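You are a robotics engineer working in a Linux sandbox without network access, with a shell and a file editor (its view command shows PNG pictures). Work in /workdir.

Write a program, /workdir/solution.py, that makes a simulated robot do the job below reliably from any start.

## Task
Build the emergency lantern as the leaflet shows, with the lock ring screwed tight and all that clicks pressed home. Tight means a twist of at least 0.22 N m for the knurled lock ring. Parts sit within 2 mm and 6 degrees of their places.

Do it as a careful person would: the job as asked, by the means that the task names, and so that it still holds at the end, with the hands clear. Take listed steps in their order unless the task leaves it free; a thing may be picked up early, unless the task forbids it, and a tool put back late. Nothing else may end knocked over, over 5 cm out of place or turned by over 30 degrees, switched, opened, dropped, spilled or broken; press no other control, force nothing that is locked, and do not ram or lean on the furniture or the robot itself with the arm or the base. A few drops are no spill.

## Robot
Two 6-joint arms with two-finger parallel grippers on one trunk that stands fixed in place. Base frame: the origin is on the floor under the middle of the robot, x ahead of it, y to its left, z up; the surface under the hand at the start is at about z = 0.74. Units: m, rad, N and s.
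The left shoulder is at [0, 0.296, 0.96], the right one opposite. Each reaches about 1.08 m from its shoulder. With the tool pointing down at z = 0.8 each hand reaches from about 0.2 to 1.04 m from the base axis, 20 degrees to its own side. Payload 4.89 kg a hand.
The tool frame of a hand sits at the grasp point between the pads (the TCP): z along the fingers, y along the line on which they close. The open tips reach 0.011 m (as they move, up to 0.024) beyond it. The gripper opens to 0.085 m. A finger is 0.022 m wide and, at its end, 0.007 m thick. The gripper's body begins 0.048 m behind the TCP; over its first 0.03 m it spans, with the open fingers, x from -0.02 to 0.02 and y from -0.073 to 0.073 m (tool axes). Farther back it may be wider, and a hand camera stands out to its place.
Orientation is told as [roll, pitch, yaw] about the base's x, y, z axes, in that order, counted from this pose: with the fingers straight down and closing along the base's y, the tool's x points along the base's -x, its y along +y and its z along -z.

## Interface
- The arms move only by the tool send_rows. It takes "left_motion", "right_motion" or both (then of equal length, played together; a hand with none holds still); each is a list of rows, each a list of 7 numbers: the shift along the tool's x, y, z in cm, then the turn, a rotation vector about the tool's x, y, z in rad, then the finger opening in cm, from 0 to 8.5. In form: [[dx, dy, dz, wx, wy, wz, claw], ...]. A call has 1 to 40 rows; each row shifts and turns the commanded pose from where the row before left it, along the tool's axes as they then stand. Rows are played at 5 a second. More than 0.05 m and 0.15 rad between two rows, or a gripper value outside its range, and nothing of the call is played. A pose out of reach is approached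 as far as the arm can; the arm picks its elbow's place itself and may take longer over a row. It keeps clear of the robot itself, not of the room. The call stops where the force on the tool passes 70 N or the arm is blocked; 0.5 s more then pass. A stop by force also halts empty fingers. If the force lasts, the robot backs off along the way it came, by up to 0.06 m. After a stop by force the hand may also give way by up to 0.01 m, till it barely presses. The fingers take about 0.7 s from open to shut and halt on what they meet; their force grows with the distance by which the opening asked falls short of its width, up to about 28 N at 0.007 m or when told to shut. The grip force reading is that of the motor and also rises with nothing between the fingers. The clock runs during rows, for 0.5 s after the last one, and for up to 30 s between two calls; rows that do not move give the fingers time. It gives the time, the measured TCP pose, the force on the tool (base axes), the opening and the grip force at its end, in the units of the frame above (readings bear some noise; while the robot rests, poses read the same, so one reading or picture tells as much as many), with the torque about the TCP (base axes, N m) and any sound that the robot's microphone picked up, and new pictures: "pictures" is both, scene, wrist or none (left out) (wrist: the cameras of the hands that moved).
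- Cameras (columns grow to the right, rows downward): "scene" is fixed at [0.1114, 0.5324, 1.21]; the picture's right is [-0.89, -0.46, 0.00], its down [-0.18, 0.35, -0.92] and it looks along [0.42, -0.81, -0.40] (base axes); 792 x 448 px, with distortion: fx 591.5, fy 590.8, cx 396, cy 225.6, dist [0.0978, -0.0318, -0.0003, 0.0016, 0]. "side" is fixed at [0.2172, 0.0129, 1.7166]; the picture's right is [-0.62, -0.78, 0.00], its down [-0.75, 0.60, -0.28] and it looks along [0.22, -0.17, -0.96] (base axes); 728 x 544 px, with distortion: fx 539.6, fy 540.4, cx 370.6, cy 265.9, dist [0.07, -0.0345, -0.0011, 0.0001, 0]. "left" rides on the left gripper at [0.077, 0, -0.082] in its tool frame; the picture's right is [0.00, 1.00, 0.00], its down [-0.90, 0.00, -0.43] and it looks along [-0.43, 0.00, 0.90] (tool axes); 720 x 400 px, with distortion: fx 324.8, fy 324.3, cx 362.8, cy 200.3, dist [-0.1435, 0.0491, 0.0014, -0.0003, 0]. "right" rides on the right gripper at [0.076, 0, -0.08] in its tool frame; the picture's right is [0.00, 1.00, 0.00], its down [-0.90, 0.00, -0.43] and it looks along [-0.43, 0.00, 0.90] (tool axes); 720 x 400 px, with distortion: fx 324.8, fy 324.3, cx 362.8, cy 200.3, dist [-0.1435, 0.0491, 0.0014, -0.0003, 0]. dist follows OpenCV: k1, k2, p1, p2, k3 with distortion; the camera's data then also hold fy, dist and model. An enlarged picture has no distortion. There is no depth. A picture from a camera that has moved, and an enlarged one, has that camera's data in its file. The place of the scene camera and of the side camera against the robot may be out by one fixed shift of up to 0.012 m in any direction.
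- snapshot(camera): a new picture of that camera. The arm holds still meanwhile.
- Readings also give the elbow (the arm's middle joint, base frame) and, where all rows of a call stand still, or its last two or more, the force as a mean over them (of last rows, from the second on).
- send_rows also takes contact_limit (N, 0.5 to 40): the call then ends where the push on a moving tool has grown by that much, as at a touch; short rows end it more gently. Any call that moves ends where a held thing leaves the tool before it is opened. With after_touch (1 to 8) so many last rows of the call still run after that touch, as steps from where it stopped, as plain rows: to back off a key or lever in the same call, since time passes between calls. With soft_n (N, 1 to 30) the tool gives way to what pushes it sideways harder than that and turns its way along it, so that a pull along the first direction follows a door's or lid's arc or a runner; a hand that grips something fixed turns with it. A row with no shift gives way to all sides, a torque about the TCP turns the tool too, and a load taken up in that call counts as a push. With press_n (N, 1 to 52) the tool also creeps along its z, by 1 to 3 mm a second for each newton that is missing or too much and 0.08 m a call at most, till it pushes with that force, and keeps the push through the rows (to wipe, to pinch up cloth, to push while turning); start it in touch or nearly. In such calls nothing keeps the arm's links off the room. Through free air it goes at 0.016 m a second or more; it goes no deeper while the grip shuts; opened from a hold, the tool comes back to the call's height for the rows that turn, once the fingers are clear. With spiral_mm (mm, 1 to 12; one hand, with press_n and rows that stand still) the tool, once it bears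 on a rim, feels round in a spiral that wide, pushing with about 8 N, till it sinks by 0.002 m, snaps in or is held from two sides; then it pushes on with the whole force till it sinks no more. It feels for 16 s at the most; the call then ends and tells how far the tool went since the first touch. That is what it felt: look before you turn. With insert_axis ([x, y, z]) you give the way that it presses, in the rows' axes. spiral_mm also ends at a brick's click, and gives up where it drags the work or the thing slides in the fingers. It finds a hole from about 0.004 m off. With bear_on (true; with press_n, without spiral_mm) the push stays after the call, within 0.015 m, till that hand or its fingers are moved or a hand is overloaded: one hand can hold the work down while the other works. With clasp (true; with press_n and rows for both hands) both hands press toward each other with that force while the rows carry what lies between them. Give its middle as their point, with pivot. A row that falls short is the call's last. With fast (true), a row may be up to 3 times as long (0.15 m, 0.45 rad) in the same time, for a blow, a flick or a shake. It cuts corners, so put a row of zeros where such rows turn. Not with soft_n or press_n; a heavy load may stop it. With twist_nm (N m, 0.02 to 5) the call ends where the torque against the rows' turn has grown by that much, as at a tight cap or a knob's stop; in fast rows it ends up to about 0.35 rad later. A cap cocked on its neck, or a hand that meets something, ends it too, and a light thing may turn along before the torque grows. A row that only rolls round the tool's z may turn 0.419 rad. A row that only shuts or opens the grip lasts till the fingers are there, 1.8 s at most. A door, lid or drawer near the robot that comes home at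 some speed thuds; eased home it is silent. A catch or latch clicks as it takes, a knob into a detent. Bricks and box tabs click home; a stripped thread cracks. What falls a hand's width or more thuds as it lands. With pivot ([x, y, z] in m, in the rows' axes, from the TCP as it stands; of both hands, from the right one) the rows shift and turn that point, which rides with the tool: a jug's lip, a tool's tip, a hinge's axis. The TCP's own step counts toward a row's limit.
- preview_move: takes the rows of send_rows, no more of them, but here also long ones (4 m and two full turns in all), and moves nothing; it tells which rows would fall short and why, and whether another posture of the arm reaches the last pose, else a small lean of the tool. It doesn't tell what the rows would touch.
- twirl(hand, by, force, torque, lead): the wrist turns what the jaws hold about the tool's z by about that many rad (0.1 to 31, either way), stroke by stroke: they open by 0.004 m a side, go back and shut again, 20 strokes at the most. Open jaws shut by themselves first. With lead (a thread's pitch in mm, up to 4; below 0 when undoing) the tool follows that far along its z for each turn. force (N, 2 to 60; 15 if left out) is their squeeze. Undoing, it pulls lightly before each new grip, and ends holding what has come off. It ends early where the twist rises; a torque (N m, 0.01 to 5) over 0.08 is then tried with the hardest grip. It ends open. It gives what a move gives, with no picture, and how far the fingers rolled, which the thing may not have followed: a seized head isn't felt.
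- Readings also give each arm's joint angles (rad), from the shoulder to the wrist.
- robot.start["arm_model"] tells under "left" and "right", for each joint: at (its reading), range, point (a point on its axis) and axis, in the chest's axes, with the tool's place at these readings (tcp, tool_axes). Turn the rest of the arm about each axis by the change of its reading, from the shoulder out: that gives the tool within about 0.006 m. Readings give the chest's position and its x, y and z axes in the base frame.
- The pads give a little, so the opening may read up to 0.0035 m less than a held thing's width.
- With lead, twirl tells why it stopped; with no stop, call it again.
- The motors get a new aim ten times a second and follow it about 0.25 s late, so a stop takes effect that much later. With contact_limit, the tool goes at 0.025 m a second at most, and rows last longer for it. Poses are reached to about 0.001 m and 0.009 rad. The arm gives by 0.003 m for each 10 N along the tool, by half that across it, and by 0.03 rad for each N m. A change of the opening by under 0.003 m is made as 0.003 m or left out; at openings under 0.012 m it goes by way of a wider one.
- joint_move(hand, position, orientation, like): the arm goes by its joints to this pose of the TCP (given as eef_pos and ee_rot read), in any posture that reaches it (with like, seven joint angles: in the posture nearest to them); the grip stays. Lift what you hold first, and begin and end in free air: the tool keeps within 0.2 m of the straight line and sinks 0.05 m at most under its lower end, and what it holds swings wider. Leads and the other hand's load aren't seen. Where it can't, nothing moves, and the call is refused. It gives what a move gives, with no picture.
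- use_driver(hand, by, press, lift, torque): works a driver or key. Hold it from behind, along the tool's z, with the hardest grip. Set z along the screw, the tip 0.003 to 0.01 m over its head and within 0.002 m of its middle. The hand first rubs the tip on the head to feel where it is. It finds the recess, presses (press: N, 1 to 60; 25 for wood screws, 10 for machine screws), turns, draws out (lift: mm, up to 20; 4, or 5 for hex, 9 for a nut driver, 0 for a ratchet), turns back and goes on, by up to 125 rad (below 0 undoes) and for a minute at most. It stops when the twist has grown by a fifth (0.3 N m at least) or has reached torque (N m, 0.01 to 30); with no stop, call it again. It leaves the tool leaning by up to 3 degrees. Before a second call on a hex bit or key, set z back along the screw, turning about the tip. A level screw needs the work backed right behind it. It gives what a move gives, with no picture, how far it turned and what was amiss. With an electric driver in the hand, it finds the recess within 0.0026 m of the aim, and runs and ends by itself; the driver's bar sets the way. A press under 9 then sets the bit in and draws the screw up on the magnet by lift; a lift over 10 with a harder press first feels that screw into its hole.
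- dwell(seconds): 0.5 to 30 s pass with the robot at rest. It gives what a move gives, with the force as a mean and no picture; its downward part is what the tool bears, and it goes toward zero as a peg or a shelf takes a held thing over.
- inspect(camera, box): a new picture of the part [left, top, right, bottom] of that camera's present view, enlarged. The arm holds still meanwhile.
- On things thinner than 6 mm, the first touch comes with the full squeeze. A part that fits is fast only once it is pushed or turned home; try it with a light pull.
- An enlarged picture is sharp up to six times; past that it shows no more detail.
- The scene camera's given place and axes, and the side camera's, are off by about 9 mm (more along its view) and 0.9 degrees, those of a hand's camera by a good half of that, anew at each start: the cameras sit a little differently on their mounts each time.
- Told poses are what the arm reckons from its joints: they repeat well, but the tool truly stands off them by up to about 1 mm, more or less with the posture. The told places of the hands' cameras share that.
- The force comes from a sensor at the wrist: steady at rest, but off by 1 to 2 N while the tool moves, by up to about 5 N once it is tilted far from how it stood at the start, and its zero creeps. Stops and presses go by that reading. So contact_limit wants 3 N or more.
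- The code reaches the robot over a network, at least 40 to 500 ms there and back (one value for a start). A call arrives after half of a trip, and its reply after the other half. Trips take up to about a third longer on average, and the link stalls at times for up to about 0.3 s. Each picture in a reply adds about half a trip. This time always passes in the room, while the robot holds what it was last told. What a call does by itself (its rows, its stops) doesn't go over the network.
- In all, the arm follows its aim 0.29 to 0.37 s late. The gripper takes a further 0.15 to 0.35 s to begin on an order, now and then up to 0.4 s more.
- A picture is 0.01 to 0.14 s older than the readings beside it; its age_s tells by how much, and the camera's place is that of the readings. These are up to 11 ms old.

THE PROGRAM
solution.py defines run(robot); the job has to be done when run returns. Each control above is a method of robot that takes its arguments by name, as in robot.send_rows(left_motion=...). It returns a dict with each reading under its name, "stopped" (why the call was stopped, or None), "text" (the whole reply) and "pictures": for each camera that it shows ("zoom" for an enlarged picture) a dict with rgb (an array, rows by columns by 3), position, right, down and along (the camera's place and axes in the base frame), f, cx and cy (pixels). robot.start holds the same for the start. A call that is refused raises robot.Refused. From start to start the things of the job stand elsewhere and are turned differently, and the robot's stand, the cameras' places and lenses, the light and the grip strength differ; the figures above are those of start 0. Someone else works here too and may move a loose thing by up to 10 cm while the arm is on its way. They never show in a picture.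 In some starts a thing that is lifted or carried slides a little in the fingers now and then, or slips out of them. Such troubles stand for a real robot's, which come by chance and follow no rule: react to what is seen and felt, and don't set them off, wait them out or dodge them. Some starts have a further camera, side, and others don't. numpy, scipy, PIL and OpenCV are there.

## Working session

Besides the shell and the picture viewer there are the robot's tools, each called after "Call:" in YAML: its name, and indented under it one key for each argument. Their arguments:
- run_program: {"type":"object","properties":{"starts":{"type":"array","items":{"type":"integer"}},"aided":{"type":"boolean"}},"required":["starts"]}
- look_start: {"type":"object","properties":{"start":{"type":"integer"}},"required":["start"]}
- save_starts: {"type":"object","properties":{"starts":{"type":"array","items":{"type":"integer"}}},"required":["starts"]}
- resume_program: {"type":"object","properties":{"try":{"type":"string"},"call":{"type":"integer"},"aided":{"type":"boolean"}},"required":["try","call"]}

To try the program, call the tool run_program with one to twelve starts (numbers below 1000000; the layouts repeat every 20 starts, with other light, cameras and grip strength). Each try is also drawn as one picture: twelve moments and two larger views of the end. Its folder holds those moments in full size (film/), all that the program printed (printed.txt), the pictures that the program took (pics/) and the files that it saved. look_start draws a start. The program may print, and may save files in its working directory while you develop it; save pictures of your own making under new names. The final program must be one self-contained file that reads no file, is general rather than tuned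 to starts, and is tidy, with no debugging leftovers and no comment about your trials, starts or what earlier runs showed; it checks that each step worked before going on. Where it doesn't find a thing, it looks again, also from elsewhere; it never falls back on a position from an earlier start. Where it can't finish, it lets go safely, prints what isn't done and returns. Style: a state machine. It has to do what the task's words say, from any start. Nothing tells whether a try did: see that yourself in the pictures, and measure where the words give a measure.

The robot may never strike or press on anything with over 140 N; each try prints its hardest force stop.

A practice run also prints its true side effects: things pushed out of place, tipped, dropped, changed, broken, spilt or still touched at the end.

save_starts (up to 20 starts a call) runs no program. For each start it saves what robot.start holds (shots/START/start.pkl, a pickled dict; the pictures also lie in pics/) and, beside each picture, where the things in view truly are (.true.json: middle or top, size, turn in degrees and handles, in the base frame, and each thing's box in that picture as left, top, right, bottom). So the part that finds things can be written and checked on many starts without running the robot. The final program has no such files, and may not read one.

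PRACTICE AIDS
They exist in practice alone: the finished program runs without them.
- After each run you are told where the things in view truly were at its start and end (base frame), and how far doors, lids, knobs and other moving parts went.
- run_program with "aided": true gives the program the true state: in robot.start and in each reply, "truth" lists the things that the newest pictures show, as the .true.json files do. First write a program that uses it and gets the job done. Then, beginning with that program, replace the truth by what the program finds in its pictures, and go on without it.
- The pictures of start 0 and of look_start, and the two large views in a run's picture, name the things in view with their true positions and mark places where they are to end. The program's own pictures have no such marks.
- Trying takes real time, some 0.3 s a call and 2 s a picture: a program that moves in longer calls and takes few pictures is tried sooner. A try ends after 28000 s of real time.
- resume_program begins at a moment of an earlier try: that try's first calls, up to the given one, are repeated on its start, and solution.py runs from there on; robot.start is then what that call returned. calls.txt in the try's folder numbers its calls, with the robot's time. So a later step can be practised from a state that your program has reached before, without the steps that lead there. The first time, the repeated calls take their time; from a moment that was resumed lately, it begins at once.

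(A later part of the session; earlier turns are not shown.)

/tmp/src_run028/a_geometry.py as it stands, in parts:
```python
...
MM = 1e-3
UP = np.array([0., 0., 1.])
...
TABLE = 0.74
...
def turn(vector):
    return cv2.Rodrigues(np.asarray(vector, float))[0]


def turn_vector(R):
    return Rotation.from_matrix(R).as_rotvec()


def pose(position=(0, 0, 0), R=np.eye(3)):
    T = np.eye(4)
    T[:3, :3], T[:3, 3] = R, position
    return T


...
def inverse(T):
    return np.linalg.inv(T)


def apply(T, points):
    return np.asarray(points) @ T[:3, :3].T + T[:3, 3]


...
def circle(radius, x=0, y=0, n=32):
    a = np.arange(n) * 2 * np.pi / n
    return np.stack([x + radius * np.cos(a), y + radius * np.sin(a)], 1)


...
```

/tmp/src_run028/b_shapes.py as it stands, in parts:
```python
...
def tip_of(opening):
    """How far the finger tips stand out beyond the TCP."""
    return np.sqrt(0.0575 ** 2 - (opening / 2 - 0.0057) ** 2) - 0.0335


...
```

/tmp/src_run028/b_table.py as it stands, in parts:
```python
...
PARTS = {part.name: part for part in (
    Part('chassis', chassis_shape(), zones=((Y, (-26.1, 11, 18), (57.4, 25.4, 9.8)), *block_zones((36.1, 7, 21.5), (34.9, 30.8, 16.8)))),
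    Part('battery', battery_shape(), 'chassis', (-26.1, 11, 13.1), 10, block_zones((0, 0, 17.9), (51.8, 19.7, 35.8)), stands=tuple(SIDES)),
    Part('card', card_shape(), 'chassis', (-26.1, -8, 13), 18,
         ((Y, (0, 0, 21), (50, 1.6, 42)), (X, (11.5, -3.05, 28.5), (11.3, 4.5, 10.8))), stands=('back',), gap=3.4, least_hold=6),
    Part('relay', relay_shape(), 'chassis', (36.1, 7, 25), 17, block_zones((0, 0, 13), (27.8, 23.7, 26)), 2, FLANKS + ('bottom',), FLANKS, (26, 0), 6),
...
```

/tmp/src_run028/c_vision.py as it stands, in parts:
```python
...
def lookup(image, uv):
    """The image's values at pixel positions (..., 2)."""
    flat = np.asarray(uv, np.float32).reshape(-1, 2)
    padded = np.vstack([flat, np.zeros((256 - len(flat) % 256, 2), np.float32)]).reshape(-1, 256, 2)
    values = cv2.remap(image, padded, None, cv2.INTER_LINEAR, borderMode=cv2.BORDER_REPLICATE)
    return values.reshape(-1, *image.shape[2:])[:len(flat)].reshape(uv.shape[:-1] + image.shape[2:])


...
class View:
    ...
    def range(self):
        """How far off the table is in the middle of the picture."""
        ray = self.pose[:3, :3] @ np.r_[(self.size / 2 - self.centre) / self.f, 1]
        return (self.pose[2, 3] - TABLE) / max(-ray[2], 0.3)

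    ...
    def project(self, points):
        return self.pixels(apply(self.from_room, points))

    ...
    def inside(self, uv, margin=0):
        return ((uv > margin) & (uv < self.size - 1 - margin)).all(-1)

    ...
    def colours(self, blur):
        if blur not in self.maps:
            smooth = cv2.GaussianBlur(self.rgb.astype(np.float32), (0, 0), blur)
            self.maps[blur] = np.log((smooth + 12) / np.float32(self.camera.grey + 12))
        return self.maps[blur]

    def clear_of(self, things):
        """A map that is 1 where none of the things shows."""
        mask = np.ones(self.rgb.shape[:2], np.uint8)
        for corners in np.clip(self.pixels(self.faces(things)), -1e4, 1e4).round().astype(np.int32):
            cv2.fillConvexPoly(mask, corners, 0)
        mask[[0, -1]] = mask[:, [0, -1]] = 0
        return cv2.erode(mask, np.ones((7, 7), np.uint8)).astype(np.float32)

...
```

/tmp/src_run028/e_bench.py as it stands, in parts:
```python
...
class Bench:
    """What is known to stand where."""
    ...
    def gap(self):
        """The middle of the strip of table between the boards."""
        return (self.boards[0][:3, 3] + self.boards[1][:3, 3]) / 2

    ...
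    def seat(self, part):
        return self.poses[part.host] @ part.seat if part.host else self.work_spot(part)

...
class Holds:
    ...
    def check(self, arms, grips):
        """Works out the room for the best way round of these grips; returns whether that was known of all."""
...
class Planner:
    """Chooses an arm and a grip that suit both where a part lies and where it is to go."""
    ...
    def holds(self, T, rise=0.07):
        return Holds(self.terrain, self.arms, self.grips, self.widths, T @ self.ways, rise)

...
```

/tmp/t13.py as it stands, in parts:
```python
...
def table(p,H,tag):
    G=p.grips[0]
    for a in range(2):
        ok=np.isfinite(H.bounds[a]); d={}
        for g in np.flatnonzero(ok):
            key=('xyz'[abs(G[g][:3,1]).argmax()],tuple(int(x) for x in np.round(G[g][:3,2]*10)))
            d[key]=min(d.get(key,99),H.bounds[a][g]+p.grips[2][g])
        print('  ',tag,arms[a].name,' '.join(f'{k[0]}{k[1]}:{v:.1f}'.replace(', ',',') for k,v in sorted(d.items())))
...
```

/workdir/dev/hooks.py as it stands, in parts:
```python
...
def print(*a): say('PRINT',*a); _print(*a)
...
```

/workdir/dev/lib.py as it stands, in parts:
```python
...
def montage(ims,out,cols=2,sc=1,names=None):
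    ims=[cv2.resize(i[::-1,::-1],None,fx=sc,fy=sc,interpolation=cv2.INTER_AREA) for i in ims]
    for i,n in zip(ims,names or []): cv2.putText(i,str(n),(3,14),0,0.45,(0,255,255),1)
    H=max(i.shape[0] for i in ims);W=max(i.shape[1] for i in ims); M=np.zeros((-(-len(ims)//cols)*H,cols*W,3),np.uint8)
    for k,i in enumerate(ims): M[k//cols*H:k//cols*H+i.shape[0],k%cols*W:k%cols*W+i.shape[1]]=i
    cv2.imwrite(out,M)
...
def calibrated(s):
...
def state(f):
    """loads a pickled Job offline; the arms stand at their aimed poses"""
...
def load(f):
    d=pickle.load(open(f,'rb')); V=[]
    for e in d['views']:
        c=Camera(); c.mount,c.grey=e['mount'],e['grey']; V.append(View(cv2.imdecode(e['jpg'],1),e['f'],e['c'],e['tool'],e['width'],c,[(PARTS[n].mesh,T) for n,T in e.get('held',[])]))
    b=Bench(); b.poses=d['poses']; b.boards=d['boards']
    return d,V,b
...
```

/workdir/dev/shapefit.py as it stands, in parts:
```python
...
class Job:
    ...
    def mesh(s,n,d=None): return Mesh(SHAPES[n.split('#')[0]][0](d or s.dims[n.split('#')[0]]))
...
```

```bash
cd /workdir; cat > /tmp/t63.py <<'E'
exec(open('/workdir/dev/lib.py').read())
import json
np.set_printoptions(precision=3)
ims=[]
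for s in range(20):
    L,tr=pickle.load(open(glob.glob(f'/workdir/runs/00[678]_start{100+s}/log.pkl')[0],'rb'))
    B=pickle.load(open(f'/tmp/boards{100+s}.pkl','rb'))[0][:3,3]
    st=pickle.load(open(f'/workdir/shots/{s}/start.pkl','rb')) if os.path.exists(f'/workdir/shots/{s}/start.pkl') else None
    lf=[t for f in glob.glob(f'/workdir/shots/{s}/pics/*.true.json') for t in (lambda d:d if isinstance(d,list) else d.get('things',d))(json.load(open(f))) if 'leaflet' in t['name']]
    print(s,B,[(np.array(t['centre'])-B,t['yaw']) for t in lf[:1]])
e=pickle.load(open(sorted(glob.glob('/workdir/runs/028_start69/v*.pkl'))[-1],'rb')); print(e['truth']['blue workshop t-shirt'],e['boards'][0][:3,3])
for d in ('028_start69','028_start66'):
  for f in sorted(glob.glob(f'/workdir/runs/{d}/v*_find_*.pkl'))[:5]:
    e,V,b=load(f); t=e['truth'].get('lantern leaflet')
    if not t: continue
    F=pose([*t['centre'][:2],TABLE],turn(np.radians(t['yaw']+90)*UP))
    for v in V:
        if v.inside(v.project(apply(F,np.array([-.09,0,0]))),40) and len(ims)<4:
            im=v.rgb[:,:,::-1].copy()
            for x,z,c in((-.0965,0,(0,0,255)),(-.0765,0,(255,0,0)),(-.0965+.05,.1,(0,255,0))):
                p=v.project(apply(F,np.array([[x,y,z] for y in np.linspace(-.21,.21,43)])))
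                for u in p: cv2.circle(im,tuple(map(int,np.clip(u,-1e4,1e4))),2,c,-1)
            ims.append(im)
montage(ims,'/tmp/o.png',2,.9)
E
python3 /tmp/t63.py | cut -c1-700
```

```text
0 [ 0.505 -0.407  0.74 ] []
1 [ 0.605 -0.357  0.74 ] []
2 [ 0.656 -0.458  0.74 ] []
3 [ 0.504 -0.457  0.741] []
4 [ 0.605 -0.456  0.741] []
5 [ 0.504 -0.357  0.741] []
6 [ 0.705 -0.357  0.74 ] []
7 [ 0.705 -0.358  0.741] []
8 [ 0.655 -0.357  0.74 ] []
9 [ 0.603 -0.359  0.74 ] []
10 [ 0.606 -0.407  0.74 ] []
11 [ 0.605 -0.407  0.74 ] []
12 [ 0.805 -0.357  0.74 ] []
13 [ 0.555 -0.357  0.74 ] []
14 [ 0.559 -0.465  0.741] []
15 [ 0.505 -0.457  0.74 ] []
16 [ 0.705 -0.358  0.739] []
17 [ 0.655 -0.457  0.741] []
18 [ 0.805 -0.357  0.741] []
19 [ 0.601 -0.363  0.74 ] []
{'name': 'blue workshop t-shirt', 'centre': [0.778, 0.357, 0.783], 'corners': [[0.693, 0.459, 0.742], [0.719, 0.275, 0.8], [0.868, 0.287, 0.743], [0.841, 0.506, 0.747]], 'top_z': 0.879, 'own_corners': [[0.872, 0.366, 0.744], [0.768, 0.339, 0.742], [0.857, 0.488, 0.752], [0.847, 0.298, 0.741]], 'lies_open': 0.12, 'neck': [0.667, 0.39, 0.744]} [ 0.606 -0.359  0.74 ]
```

View /tmp/o.png

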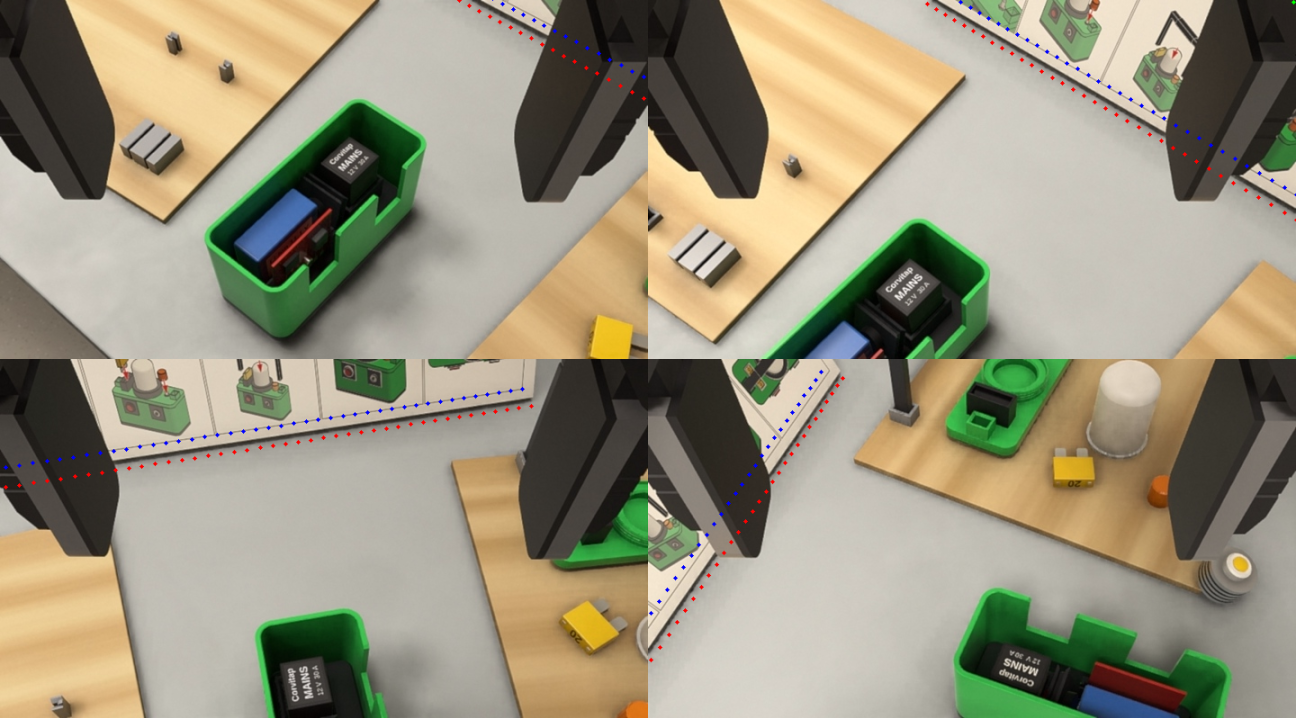

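```bash
cd /workdir; cat > /tmp/t64.py <<'E'
exec(open('/workdir/dev/lib.py').read())
np.set_printoptions(precision=3)
def leaflet_in(views, gap):
    """The pose of the dark line along which the leaflet stands on the table."""
    poses = np.array([pose(gap + [x, 0, 0], turn(yaw * UP)) for x in np.arange(0.15, 0.23, MM) for yaw in np.arange(-0.09, 0.091, 0.01)])
    line = np.array([[[x, y, 0] for y in np.linspace(-0.16, 0.1, 40)] for x in (-4 * MM, 0, 5 * MM)])
    points, sums = np.array([apply(T, line) for T in poses]), np.zeros((2, len(poses)))
    for view in views:
        uv = view.project(points)
        (before, on, beyond), seen = np.moveaxis(lookup(view.colours(1).max(2), uv), 1, 0), lookup(view.clear_of(view.hand), uv[:, 1])
        sums += [(seen * np.clip(np.minimum(before, beyond) - on, -0.3, 0.3)).sum(1), seen.sum(1)]
    sc=sums[0] / (sums[1] + 20); k=np.argmax(sc)
    return poses[k],sc[k],sums[1,k],sc[abs(poses[:,0,3]-poses[k,0,3])>.008].max()
ims=[]
for s in range(100,120):
    V,cams,tr=calibrated(s); b=Bench(); b.boards=pickle.load(open(f'/tmp/boards{s}.pkl','rb')); b.poses=pickle.load(open(f'/tmp/found{s}.pkl','rb'))
    t=time.time(); T,sc,n,sc2=leaflet_in(V[8:],b.gap)
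    far=max((apply(inverse(T)@P,PARTS[k].mesh.points)[:,0].max(),k) for k,P in b.poses.items())
    print(s,len(V),(T[0,3]-b.gap[0]).round(3),np.degrees(turn_vector(T[:3,:3])[2]).round(1),f'{sc:.2f} {n:.0f} {sc2:.2f}',f'{far[0]:.3f}',far[1],f'{time.time()-t:.1f}s')
    if s in (100,103,107,112):
        v=V[3]; im=v.rgb[:,:,::-1].copy()
        for x,z,c in((0,0,(0,0,255)),(.265/2.1,.265,(255,0,0)),(.265/2.75,.265,(0,255,0)),(.1/2.1,.1,(255,0,0))):
            for u in v.project(apply(T,np.array([[x,y,z] for y in np.linspace(-.35,.27,63)]))): cv2.circle(im,tuple(map(int,np.clip(u,-1e4,1e4))),1,c,-1)
        ims.append(im)
montage(ims,'/tmp/o.png',2,.9)
E
python3 /tmp/t64.py
```

```text
100 20 0.176 0.0 0.25 134 -0.00 0.006 shell 0.5s
101 20 0.185 -2.3 0.20 142 -0.00 -0.034 shell 0.4s
102 20 0.188 -2.3 0.21 132 0.03 -0.039 reflector 0.4s
103 20 0.177 1.7 0.24 142 0.02 -0.025 shell 0.5s
104 20 0.185 0.0 0.25 136 0.01 -0.022 shell 0.4s
105 20 0.19 0.0 0.25 134 -0.00 -0.019 shell 0.4s
106 20 0.178 3.4 0.25 134 0.00 -0.042 shell 0.5s
107 20 0.179 0.6 0.20 144 -0.00 0.007 shell 0.5s
108 20 0.171 -2.9 0.26 142 0.00 -0.030 handle 0.4s
109 20 0.196 0.6 0.24 128 0.01 -0.021 shell 0.4s
110 20 0.186 -1.1 0.25 127 0.01 -0.033 shell 0.4s
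111 20 0.186 0.0 0.25 136 -0.00 -0.028 shell 0.4s
112 20 0.188 2.9 0.25 135 -0.00 -0.041 shell 0.5s
113 20 0.193 0.0 0.25 131 0.01 -0.021 shell 0.5s
114 20 0.186 -1.1 0.24 139 0.02 -0.027 shell 0.5s
115 20 0.19 -3.4 0.25 138 0.01 -0.013 ring 0.4s
116 20 0.196 -5.2 0.00 135 -0.00 -0.043 handle 0.4s
117 20 0.191 0.0 0.24 132 0.01 -0.026 shell 0.3s
118 20 0.191 1.1 0.26 136 0.01 -0.040 shell 0.3s
119 20 0.18 -2.3 0.19 140 -0.01 -0.044 handle 0.3s
```

View /tmp/o.png

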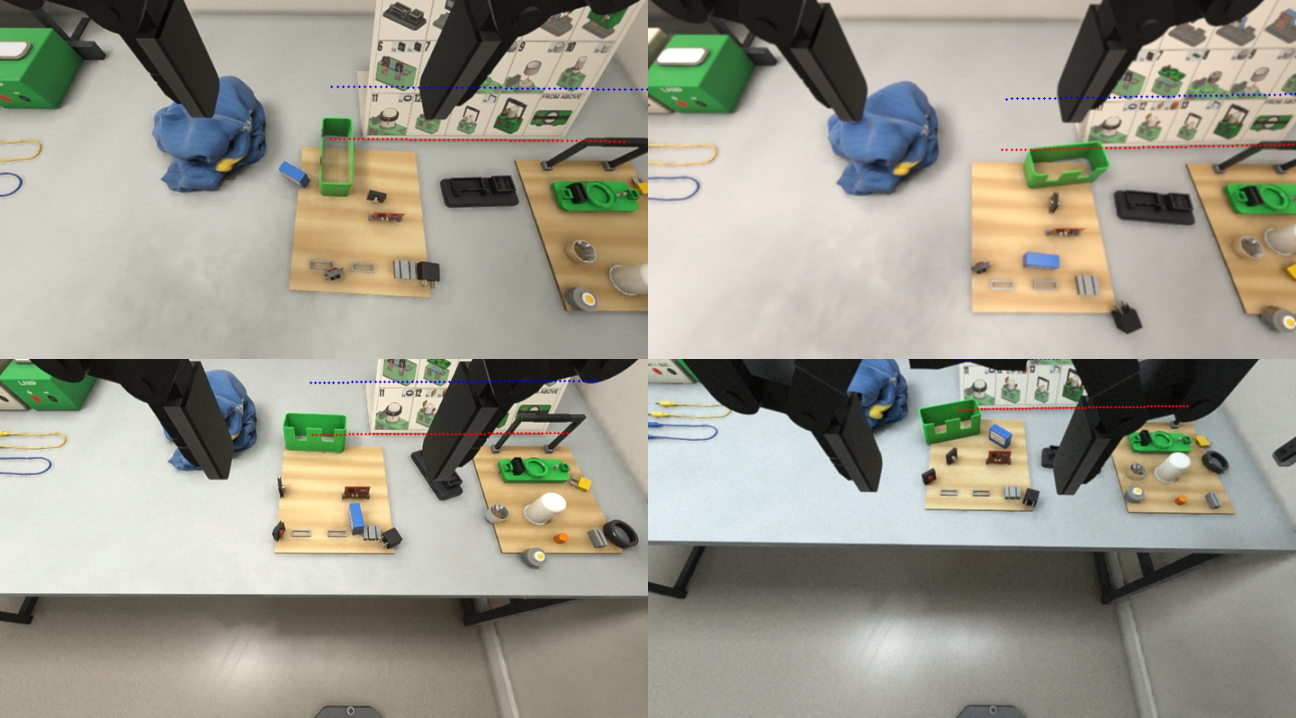

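```bash
cd /workdir; sed -i 's/for s in range(100,120)/for s in (116,)/; s/if s in (100,103,107,112):/for v in (V[3],V[7],V[13],V[15]):/; s/v=V\[3\]; im=/im=/' /tmp/t64.py; python3 /tmp/t64.py
```

```text
116 20 0.196 -5.2 0.00 135 -0.00 -0.043 handle 0.4s
```

View /tmp/o.png

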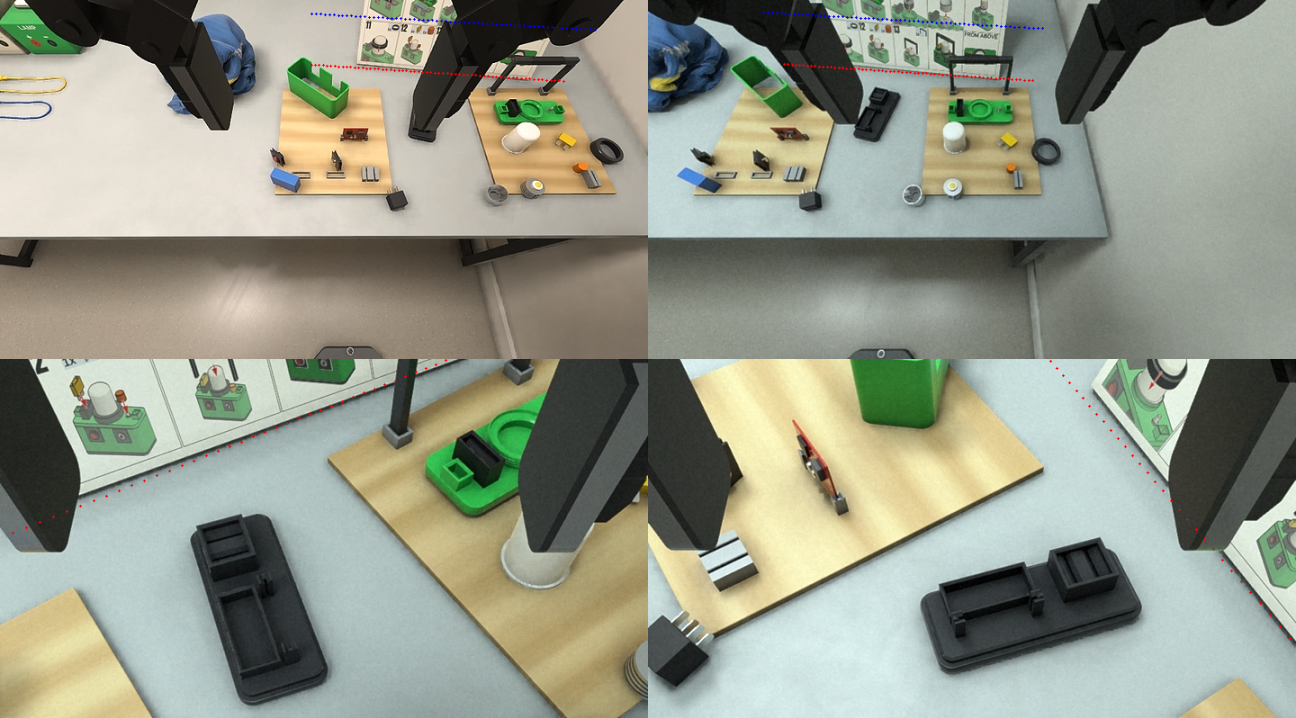

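```bash
cd /workdir; awk -F'[][]' '$2>=210 && $2<=231' runs/028_start69/log.txt | cut -c1-200; for d in 026_start23 026_start28 026_start31 026_start34 028_start65 028_start66; do echo "## $d"; grep -B7 -m1 "left the tool" runs/$d/log.txt | grep -v "outline\|refit" | cut -c1-170; done; grep -h imprint runs/02[368]*/log.txt | awk '$4>0.3 && $4>$3+0.1 && $5+0>=3' | cut -c1-100 | head -30
```

```text
[210] refit chassis 0.20 moved [-0.3 0 0.3 0 0 0] terr [-1 1 0] tilt 0/0 yaw 0/0.0
[210] outline 0.64
[210] seated shell 0.84 moved [0.3 0 0.2 0 0.2 0] terr [-1 1 -1] tilt 0/0 yaw 0/0.0
[210] outline 0.90
[210] free shell 0.99 moved [0.3 0 0.2 0 0.2 0] terr [-1 1 -1] tilt 0/0 yaw 0/0.0
[210] == locate rocker clock 484 real 645 cpu 79 rss 393
[216] locate rocker 0.88  terr [-1 0 0] tilt 0/0 yaw -107/-107.0
[216] == pick rocker clock 502 real 669 cpu 84 rss 393
[216] plan left fit cost 0.6 w 7 gap 7/4 tilt 0/0 grip [ 0.   0.  51.2]
[218] refit rocker 0.78 moved [-0.2 -0.6 0 0 0 0] terr [-1 -1 0] tilt 0/0 yaw -107/-107.0
[218] outline 0.92
[220] reach off [0 0.3 -0.1] [0.1 0 0] F [0 0 0] w 20.7 
[221] closed off [-0.1 0.3 -0.1] [0.1 0 0] F [0 0 0] w 7.2 
[222] taken rocker 0.00  terr [-1 0 0] tilt 0/0 yaw -107/-107.0
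[225] imprint 0.81 0.81 0.0px [0. 0. 0.] 0.0
[225] grip rocker 0.84 moved [-0.1 0 0 0.1 -0.1 0] terr [0 0 0] tilt 0/0 yaw -107/-107.0
[225] held rocker 0.00  terr [0 0 0] tilt 0/0 yaw -107/-107.0
[225] == insert rocker clock 521 real 687 cpu 84 rss 393
[225] CHAOS offset [1.1 -0.3 0]
[225] shown [226 138  58 116 253 162 129 135 251 146 121 130 143]
[227] refit shell 0.76 moved [0.4 -0.1 -0.1 0 0 -0.1] terr [0 0 -1] tilt 0/0 yaw 0/0.0
[227] outline 0.93
[228] imprint 0.03 0.38 12.8px [0.1 0.  3.9] -3.1
[228] grip rocker 0.62 moved [-0.1 0.2 0 -0.1 -0.1 0.1] terr [0 -1 0] tilt 3/3 yaw -0/0.0
[228] held rocker 0.00  terr [0 -1 0] tilt 3/3 yaw -0/0.0
[229]    >> stopped in row 4 (left hand): the held thing left the tool; the commanded pose is now the measured one
[229] PRINT insert: the rocker is not where it was
[229] == recover rocker clock 530 real 697 cpu 85 rss 393
[231] == find rocker clock 533 real 700 cpu 86 rss 393
## 026_start23
[367] closed off [0.3 -0.2 0.1] [-0.2 0.1 0.3] F [0 1 1] w 33.6 
[368] taken diode 0.00  terr [0 0 1] tilt 0/0 yaw -162/-80.0
[371] imprint 0.82 0.82 0.0px [0. 0. 0.] 0.0
[371] grip diode 0.81 moved [-0.2 0 -0.1 0 -0.2 0] terr [0 0 1] tilt 0/0 yaw -162/-80.0
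[371] held diode 0.00  terr [0 0 1] tilt 0/0 yaw -162/-80.0
[371] == insert diode clock 833 real 1045 cpu 84 rss 338
[371] shown [ 47 119  54 126  48 103  44  93 125  98  74  53 143]
[372]    >> stopped in row 4 (right hand): the held thing left the tool; the commanded pose is now the measured one
## 026_start28
[71] closed off [0 -0.2 0.6] [-0.2 -0.1 0] F [0 0 1] w 20.1 
[72] taken battery 0.00  terr [1 0 0] tilt 0/0 yaw 71/71.0
[75] imprint 0.71 0.71 0.0px [0. 0. 0.] 0.0
[75] grip battery 0.71 moved [0 -0.1 0 -0.1 -0.3 0.1] terr [1 -1 0] tilt 0/0 yaw 71/71.0
[75] held battery 0.00  terr [1 -1 0] tilt 0/0 yaw 71/71.0
[75] == insert battery clock 147 real 231 cpu 33 rss 306
[75] shown [115  71  19  48 200  57  47  55 204  54  50  54  73]
[76]    >> stopped in row 10 (right hand): the held thing left the tool; the commanded pose is now the measured one
## 026_start31
[100] == pick card clock 227 real 337 cpu 36 rss 310
[100] plan left fit cost 1.7 w 2 gap 7/4 tilt 15/15 grip [-18.7  -0.   63.4]
[105] reach off [0.1 0 0.1] [0.1 -0.1 0] F [0 1 0] w 15.2 
[106] closed off [0.1 0 0.1] [0.1 -0.1 0] F [0 1 1] w 1.6 
[107] taken card 0.00  terr [0 0 1] tilt 2/2 yaw -90/-90.0
[108]    >> stopped in row 9 (left hand): the held thing left the tool; the commanded pose is now the measured one
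## 026_start34
[213] reach off [0.2 0 0.3] [0.2 0 0] F [3 0 1] w 45.1 
[214] closed off [0.2 0 0.3] [0.2 0 0] F [3 0 1] w 31.1 
[215] taken rocker 0.00  terr [0 0 1] tilt 90/90 yaw 25/24.0
[218] imprint 0.79 0.79 0.0px [0. 0. 0.] 0.0
[218] grip rocker 0.65 moved [-0.6 0 -0.2 0 -0.2 0] terr [0 0 0] tilt 90/90 yaw 25/24.0
[218] held rocker 0.00  terr [0 0 0] tilt 90/90 yaw 25/24.0
[218] == set_down rocker clock 453 real 593 cpu 53 rss 305
[219]    >> stopped in row 18 (right hand): the held thing left the tool; the commanded pose is now the measured one
## 028_start65
[38] == pick chassis clock 88 real 209 cpu 45 rss 408
[38] plan left fit cost 0.7 w 25 gap 7/7 tilt 0/0 grip [-26.1  11.   37.4]
[42] reach off [0 0.2 -0.3] [-0.1 -0.1 -0.2] F [-0 0 0] w 39.9 
[43] closed off [-0.2 0.4 -0.2] [-0.1 -0.1 -0.2] F [0 0 0] w 25.5 
[44] taken chassis 0.00  terr [0 1 1] tilt 0/0 yaw -46/-45.0
[46]    >> stopped in row 3 (left hand): the held thing left the tool; the commanded pose is now the measured one
## 028_start66
[96] == pick card clock 199 real 320 cpu 57 rss 410
[96] plan left fit cost 1.5 w 2 gap 3/3 tilt 15/15 grip [ 4.   0.  63.5]
[101] reach off [-0.3 -0.4 0.2] [0.3 -0.1 0.3] F [0 0 -1] w 8.7 
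[102] closed off [-0.3 -0.4 0.2] [0.3 -0.1 0.3] F [0 0 0] w 1.7 
[103] taken card 0.00  terr [0 0 0] tilt 2/3 yaw -90/-90.0
[104]    >> stopped in row 9 (left hand): the held thing left the tool; the commanded pose is now the measured one
[105] imprint 0.57 0.73 11.0px [-2.9  0.   7.3] 6.9
[217] imprint 0.42 0.71 3.4px [0.2 0.  2.4] 0.0
[78] imprint 0.28 0.71 10.9px [0.6 0.  2.6] 0.5
[323] imprint 0.08 0.31 11.5px [ 8.   0.  -6.9] 0.6
[703] imprint 0.14 0.71 6.6px [-0.5  0.   2. ] 0.7
[183] imprint 0.56 0.68 3.1px [ 1.3  0.  -1.1] -0.2
[78] imprint 0.45 0.59 3.3px [0.7 0.  0.3] -1.9
[839] imprint 0.35 0.57 3.7px [0.2 0.  2.8] 0.0
[230] imprint 0.21 0.59 11.2px [1.6 0.  1. ] 0.0
[273] imprint 0.15 0.75 11.7px [ 0.2  0.  10.1] 0.0
[228] imprint 0.03 0.38 12.8px [0.1 0.  3.9] -3.1
```

```bash
cd /workdir; sed -n 1,135p src/b_shapes.py | cut -c1-200; grep -h "plan " runs/028_start6*/log.txt runs/026*/log.txt | wc -l; for d in runs/028_start6* runs/026*; do awk '/== pick/{p=$4} / plan .* fit /{print p,$8,$12,$NF}' $d/log.txt; done | sort | awk '{k=$1" w"$2; z=$4+0; if(!(k in n)||z>mx[k])mx[k]=z; if(!(k in n)||z<mn[k])mn[k]=z; n[k]++} END{for(k in n)print k,n[k],mn[k],mx[k]}' | sort
```

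```text
# ---------------------------------------------------------------- shapes
# A part's frame is that of its seat: x along the lantern toward the relay, y to the back, z up.

def chassis_shape():
    step = rect(131.8, 51.6, 6.6)
    solids = [box(138, 58, 0, 7.5, radius=9.7),
              loft((step, 7.5), (step, 11.4), (rect(128.7, 48.5, 5.1), 13)),
              socket((57.4, 25.4), (53, 21), 13, 22.9, 13.1, -26.1, 11),
              socket((34.9, 30.8), (28.8, 24.8), 13, 29.9, 25, 36.1, 7)]
    solids += [box(6.5, 8.2, 13, 31, x, -8) for x in (-51.4, -0.8)]
    return [(solid, 'dark') for solid in solids]


def battery_shape():
    return [(box(51.8, 19.7, 0, 35.8), 'blue'), (facing(box(41.6, 20, 9.85, 9.9, 0, 21)), 'label')]


def card_shape():
    solids = [(box(50, 1.6, 0, 42), 'red'), (facing(box(11.8, 9.8, 0.8, 3, -12, 30)), 'dark'),
              (facing(box(11.3, 10.8, 0.8, 5.3, 11.5, 28.5, 1.5)), 'dark')]
    return solids + [(facing(lathe((3.1, 0.8), (3.1, 5), x=x, y=16.7, n=12)), None) for x in (-7, 1)]


def blade(width, length, x, y):
    full = rect(0.8, width, 0, x, y)
    return loft((rect(0.8, width - 3, 0, x, y), -length), (full, 1.5 - length), (full, 0)), None


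def relay_shape():
    return [(box(27.8, 23.7, 0, 26), 'dark')] + [blade(6.3, 12, x, y) for x in (-7.5, 7.5) for y in (-6, 6)]


def shell_shape():
    def wall(width, depth, radius):
        outline = rect(width, depth, radius)
        slots = [(x + dx, -depth / 2) for x in (-30.15, 30.15) for dx in (-14.5, -13.21, -13.2, 13.2, 13.21, 14.5)]
        return np.vstack([outline[:18], slots, outline[18:]])
    top = np.r_[[57.8] * 18, [57.8, 56.5, 27.7, 27.7, 56.5, 57.8] * 2, [57.8] * 6]
    outer, inner = wall(138.2, 58, 9.8), wall(132.4, 52.2, 6.9)
    return [(loft((inner, 0), (outer, 0), (outer, top), (inner, top), (inner, 0), capped=False), 'green')]


def panel_shape(*rounds):
    plates = [(rect(31, 0.1, 0, 0, 3.55 * side), rect(31, 1.85, 0, 0, 2.68 * side)) for side in (-1, 1)]
    solids = [(loft((edge, 0), (full, 1.8), (full, 32)), 'dark') for edge, full in plates] + [(box(25.2, 3.5, 2, 31.95), 'dark')]
    return solids + [(facing(lathe((r, a), (r, b), y=16, n=20)), tone) for r, a, b, tone in rounds]


def rocker_shape():
    return panel_shape((8, -8.95, -3.6, 'dark'), (10.4, 3.6, 5.3, 'dark'), (7.25, 5.3, 7.8, 'red'))


def jack_shape():
    return panel_shape((5.1, -8.8, -3.6, 'metal'), (7.7, 3.6, 5.6, 'metal'), (3.1, 5.6, 5.65, 'dark'))


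def deck_shape():
    collar = lathe((25.2, 7.9), (25.2, 16.4), (24.5, 17), (23.9, 15), (18.8, 15), (17.5, 13.7), (17.5, 8))
    solids = [(box(138, 58, 0, 7.9, radius=9.5), 'green'), (collar, 'green'),
              (socket((13.8, 34.2), (9.5, 29.9), 7.9, 27.2, 22.2, -43.35), 'dark'),
              (lathe((3, 10.3), (3, 18.4), (2, 19.4), x=42.25, n=12), None),
              (lathe((5.2, 7.9), (5.2, 10.1), x=42.25, n=6), None)]
    return solids + [(socket((13.4, 17.6), (8.6, 12.6), 7.9, 17.9, 8.1, x), 'green') for x in (-61.4, 61.4)]


def diode_shape():
    solids = [(lathe((16.1, 0), (17.1, 1), (17.1, 18)), 'grey'), (lathe((9.1, 18), (9.1, 22.8), (7.9, 24), n=24), 'grey'),
              (lathe((5.5, 24), (5.2, 24.6), (3, 25.3), n=16), 'yellow')]
    return solids + [(lathe((17.16, z), (17.16, z + 1.55)), 'dark') for z in (2.95, 6.45, 9.95, 13.45)]


def reflector_shape():
    profile = (10.7, 0), (18.05, 0), (18.05, 18), (16.9, 18), (9.75, 7.4), (9.5, 1.2), (10.7, 0)
    return [(lathe(*profile, capped=False), None)]


def dome_shape():
    a = np.linspace(0, np.pi / 2, 7)
    shoulder = zip(13 + 8.4 * np.cos(a), 46.4 + 7.5 * np.sin(a))
    return [(lathe((19.05, 48), (19.05, 0), (23.4, 0), (23.4, 2.5), (21.4, 2.5), *shoulder), 'white')]


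def ring_shape():
    profile = (26.3, 0), (29, 0), (29, 12), (28, 13), (21.9, 13), (21.9, 11.5), (26.3, 11.5), (26.3, 0)
    return [(lathe(*profile, capped=False), 'dark')]


def fuse_shape():
    return [(box(8.6, 29.1, 0, 21.4), 'yellow')] + [blade(8.25, 12.9, 0, y) for y in (-8.15, 8.15)]


def knob_shape():
    return [(lathe((3.1, 9), (3.1, 0), (8.85, 0), (8.85, 14.1), (8, 15), n=24), 'orange')]


def handle_shape():
    def bar(length, depth, height, radius, chamfer):
        ends = (chamfer, -length / 2), (0, chamfer - length / 2), (0, length / 2 - chamfer), (chamfer, length / 2)
        return loft(*[(rect(height - 2 * cut, depth - 2 * cut, radius - cut, -90.7), x) for cut, x in ends])[..., ::-1] * [1, 1, -1]

    legs = [box(7.6, 11.4, 0, 85.4, x, radius=0.8) for x in (-61.2, 61.2)]
    return [(solid, 'dark') for solid in legs + [bar(130.3, 11.4, 11.2, 2, 1.8), bar(67.3, 13.7, 12.5, 3, 0.3)]]


def tip_of(opening):
    """How far the finger tips stand out beyond the TCP."""
    return np.sqrt(0.0575 ** 2 - (opening / 2 - 0.0057) ** 2) - 0.0335


def pads_shape():
    """The finger pads of the wide open gripper, in the tool's frame."""
    tip, length = tip_of(0.0851) / MM, 37.6
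    outline = np.vstack([rect(22, 2 * length, 4.3, 0, tip - length)[:12], [(-11, tip - length), (11, tip - length)]]) - [0.55, 0.1]
    layers = (43.05, 44.55), (44.55, 49.7), (-44.55, -43.05), (-49.7, -44.55)
    return [(facing(loft((outline, a), (outline, b))), None) for a, b in layers]


@lru_cache(None)
def gripper_mesh(opening_mm):
    """The gripper as blocks in the tool's frame."""
    def link(a, b, half_width, half_thickness):
        along = unit(np.subtract(b, a))
        across = np.array([-along[1], along[0]]) * half_thickness
        a, b = a - 0.7 * half_thickness * along, b + 0.7 * half_thickness * along
        outline = np.array([a - across, b - across, b + across, a + across])
        return loft((outline, -half_width), (outline, half_width))[..., [2, 0, 1]]
    y, tip, share = opening_mm / 2, tip_of(opening_mm * MM) / MM, opening_mm / 85
    knuckle, heel, crank = (y + 8, tip - 42), (y + 27, tip - 49), (55 + 13 * share, -62 - 24 * share)
    finger = [box(22, 7.5, tip - 38, tip, 0, y + 3.75), box(22, 6, tip - 38, tip - 6, 0, y + 10.5),
              link(knuckle, heel, 14, 6.5), link((11, -77), knuckle, 19.5, 6), link(heel, crank, 13, 6.5)]
    body = [loft((rect(40, 84), -102), (rect(40, 84), -78), (rect(40, 42), -48)),
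            lathe((39, -150), (39, -101), n=12), box(60, 34, -128, -82, 68), box(26, 36, -121, -82, -44)]
    return Mesh([(solid, None) for solid in finger + [solid * [-1, -1, 1] for solid in finger] + body])


316
battery w20 18 0 40.8
battery w52 4 0 41.5
card w11 4 32.9 32.9
card w2 20 0 63.5
chassis w25 22 37.4 37.4
deck w14 18 42.7 42.7
deck w58 1 22.7 22.7
diode w34 15 34.7 34.7
dome w43 14 25.1 35.7
fuse w29 14 24.6 31.4
handle w14 14 106.3 108.9
jack w7 18 0 48.5
knob w18 14 26.5 34.3
reflector w36 14 25.4 26.7
relay w28 19 0 40.7
ring w58 15 20.3 23.5
rocker w7 20 51.2 51.2
shell w58 20 28.3 53.2
```

```bash
cd /workdir; cat > /tmp/t65.py <<'E'
exec(open('/workdir/dev/lib.py').read())
job=state(glob.glob('/workdir/runs/028_start66/s0096_pick.pkl')[0]); b=job.bench; p=job.part
P=Planner(b,job.shop.arms,p); here=P.holds(b.poses[p.name]); end=P.holds(b.seat(p),p.entry+.04)
G,W,F=p.grips
idx=[k for k in range(len(G)) if G[k][2,2]<-.95 and W[k]<.003 and G[k][1,1]>0]
for e in (here,end): e.check(np.ones(len(idx),int),np.array(idx))
for k in idx:
    tip=apply(G[k],np.array([0,0,tip_of(W[k])]))
    if tip[2]>.033: print((tip*1000).round(1),np.degrees(np.arcsin(G[k][0,2])).round(),f'{F[k]:.2f}',here.costs[:,0,k],end.costs[:,0,k],end.gaps[0,k])
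E
python3 /tmp/t65.py | head -50
```

```text
[ 0.   0.  35.7] 0.0 0.30 [0.04 0.02] [inf inf] -1.0
[13.7  0.  34.7] 0.0 0.71 [0.04 0.02] [inf inf] -1.0
[13.7  0.  37.2] 0.0 0.73 [0.04 0.02] [1. 1.] 0.0025
[-13.7   0.   35.7] 0.0 0.73 [0.04 0.02] [inf inf] -1.0
[32.9  0.  33.3] -15.0 9.96 [0.14 0.11] [inf inf] -1.0
[26.   0.  35.3] -15.0 1.86 [0.14 0.11] [inf inf] -1.0
[18.3  0.  34.1] -15.0 0.99 [0.14 0.12] [inf inf] -1.0
[19.1  0.  37.1] -15.0 1.08 [0.14 0.12] [inf inf] -1.0
[11.4  0.  35.9] -15.0 0.62 [0.14 0.12] [inf inf] -1.0
[12.2  0.  38.9] -15.0 0.77 [0.14 0.12] [inf inf] -1.0
[ 4.5  0.  37.7] -15.0 0.36 [0.14 0.12] [inf inf] -1.0
[ 5.3  0.  40.7] -15.0 1.56 [0.14 0.12] [0.4  0.41] 0.004
[-3.   0.  37.5] -15.0 0.40 [0.14 0.12] [inf inf] -1.0
[-2.2  0.  40.5] -15.0 0.93 [0.14 0.12] [0.4  0.41] 0.004
[-10.5   0.   36.9] -15.0 0.66 [0.14 0.12] [inf inf] -1.0
[-9.7  0.  39.9] -15.0 1.13 [0.14 0.12] [1.1  1.11] 0.0025
[-17.4   0.   38.8] -15.0 0.96 [0.14 0.12] [inf inf] -1.0
[-16.6   0.   41.8] -15.0 4.27 [0.14 0.12] [0.1  0.11] 0.007
[-24.8   0.   38.8] -15.0 1.74 [0.14 0.12] [inf inf] -1.0
[-24.    0.   41.8] -15.0 4.52 [0.14 0.12] [0.1  0.11] 0.007
[25.1  0.  37.6] 15.0 1.64 [0.15 0.12] [inf inf] -1.0
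[24.3  0.  40.7] 15.0 2.24 [0.15 0.12] [0.4  0.41] 0.004
[17.7  0.  37.6] 15.0 0.97 [0.15 0.12] [inf inf] -1.0
[16.9  0.  40.6] 15.0 1.99 [0.15 0.12] [0.4  0.41] 0.004
[10.8  0.  35.7] 15.0 0.68 [0.15 0.12] [inf inf] -1.0
[10.   0.  38.7] 15.0 0.83 [0.15 0.12] [inf inf] -1.0
[ 9.2  0.  41.8] 15.0 9.31 [0.15 0.12] [0.1  0.11] 0.007
[ 2.7  0.  38.5] 15.0 0.50 [0.15 0.12] [inf inf] -1.0
[ 1.9  0.  41.5] 15.0 3.93 [0.15 0.12] [0.1  0.11] 0.007
[-4.7  0.  38.5] 15.0 0.46 [0.15 0.12] [inf inf] -1.0
[-5.5  0.  41.5] 15.0 3.89 [0.15 0.12] [0.1  0.11] 0.007
[-11.8   0.   37.4] 15.0 0.67 [0.15 0.12] [inf inf] -1.0
[-12.6   0.   40.4] 15.0 1.19 [0.15 0.12] [0.4  0.41] 0.004
[-18.7   0.   35.5] 15.0 0.97 [0.15 0.12] [inf inf] -1.0
[-19.5   0.   38.5] 15.0 1.24 [0.15 0.12] [1.1  1.11] 0.0025
[-25.6   0.   33.7] 15.0 1.66 [0.15 0.12] [inf inf] -1.0
[-26.4   0.   36.7] 15.0 1.90 [0.15 0.12] [inf inf] -1.0
[-32.9   0.   33.3] 15.0 9.96 [0.15 0.12] [inf inf] -1.0
```

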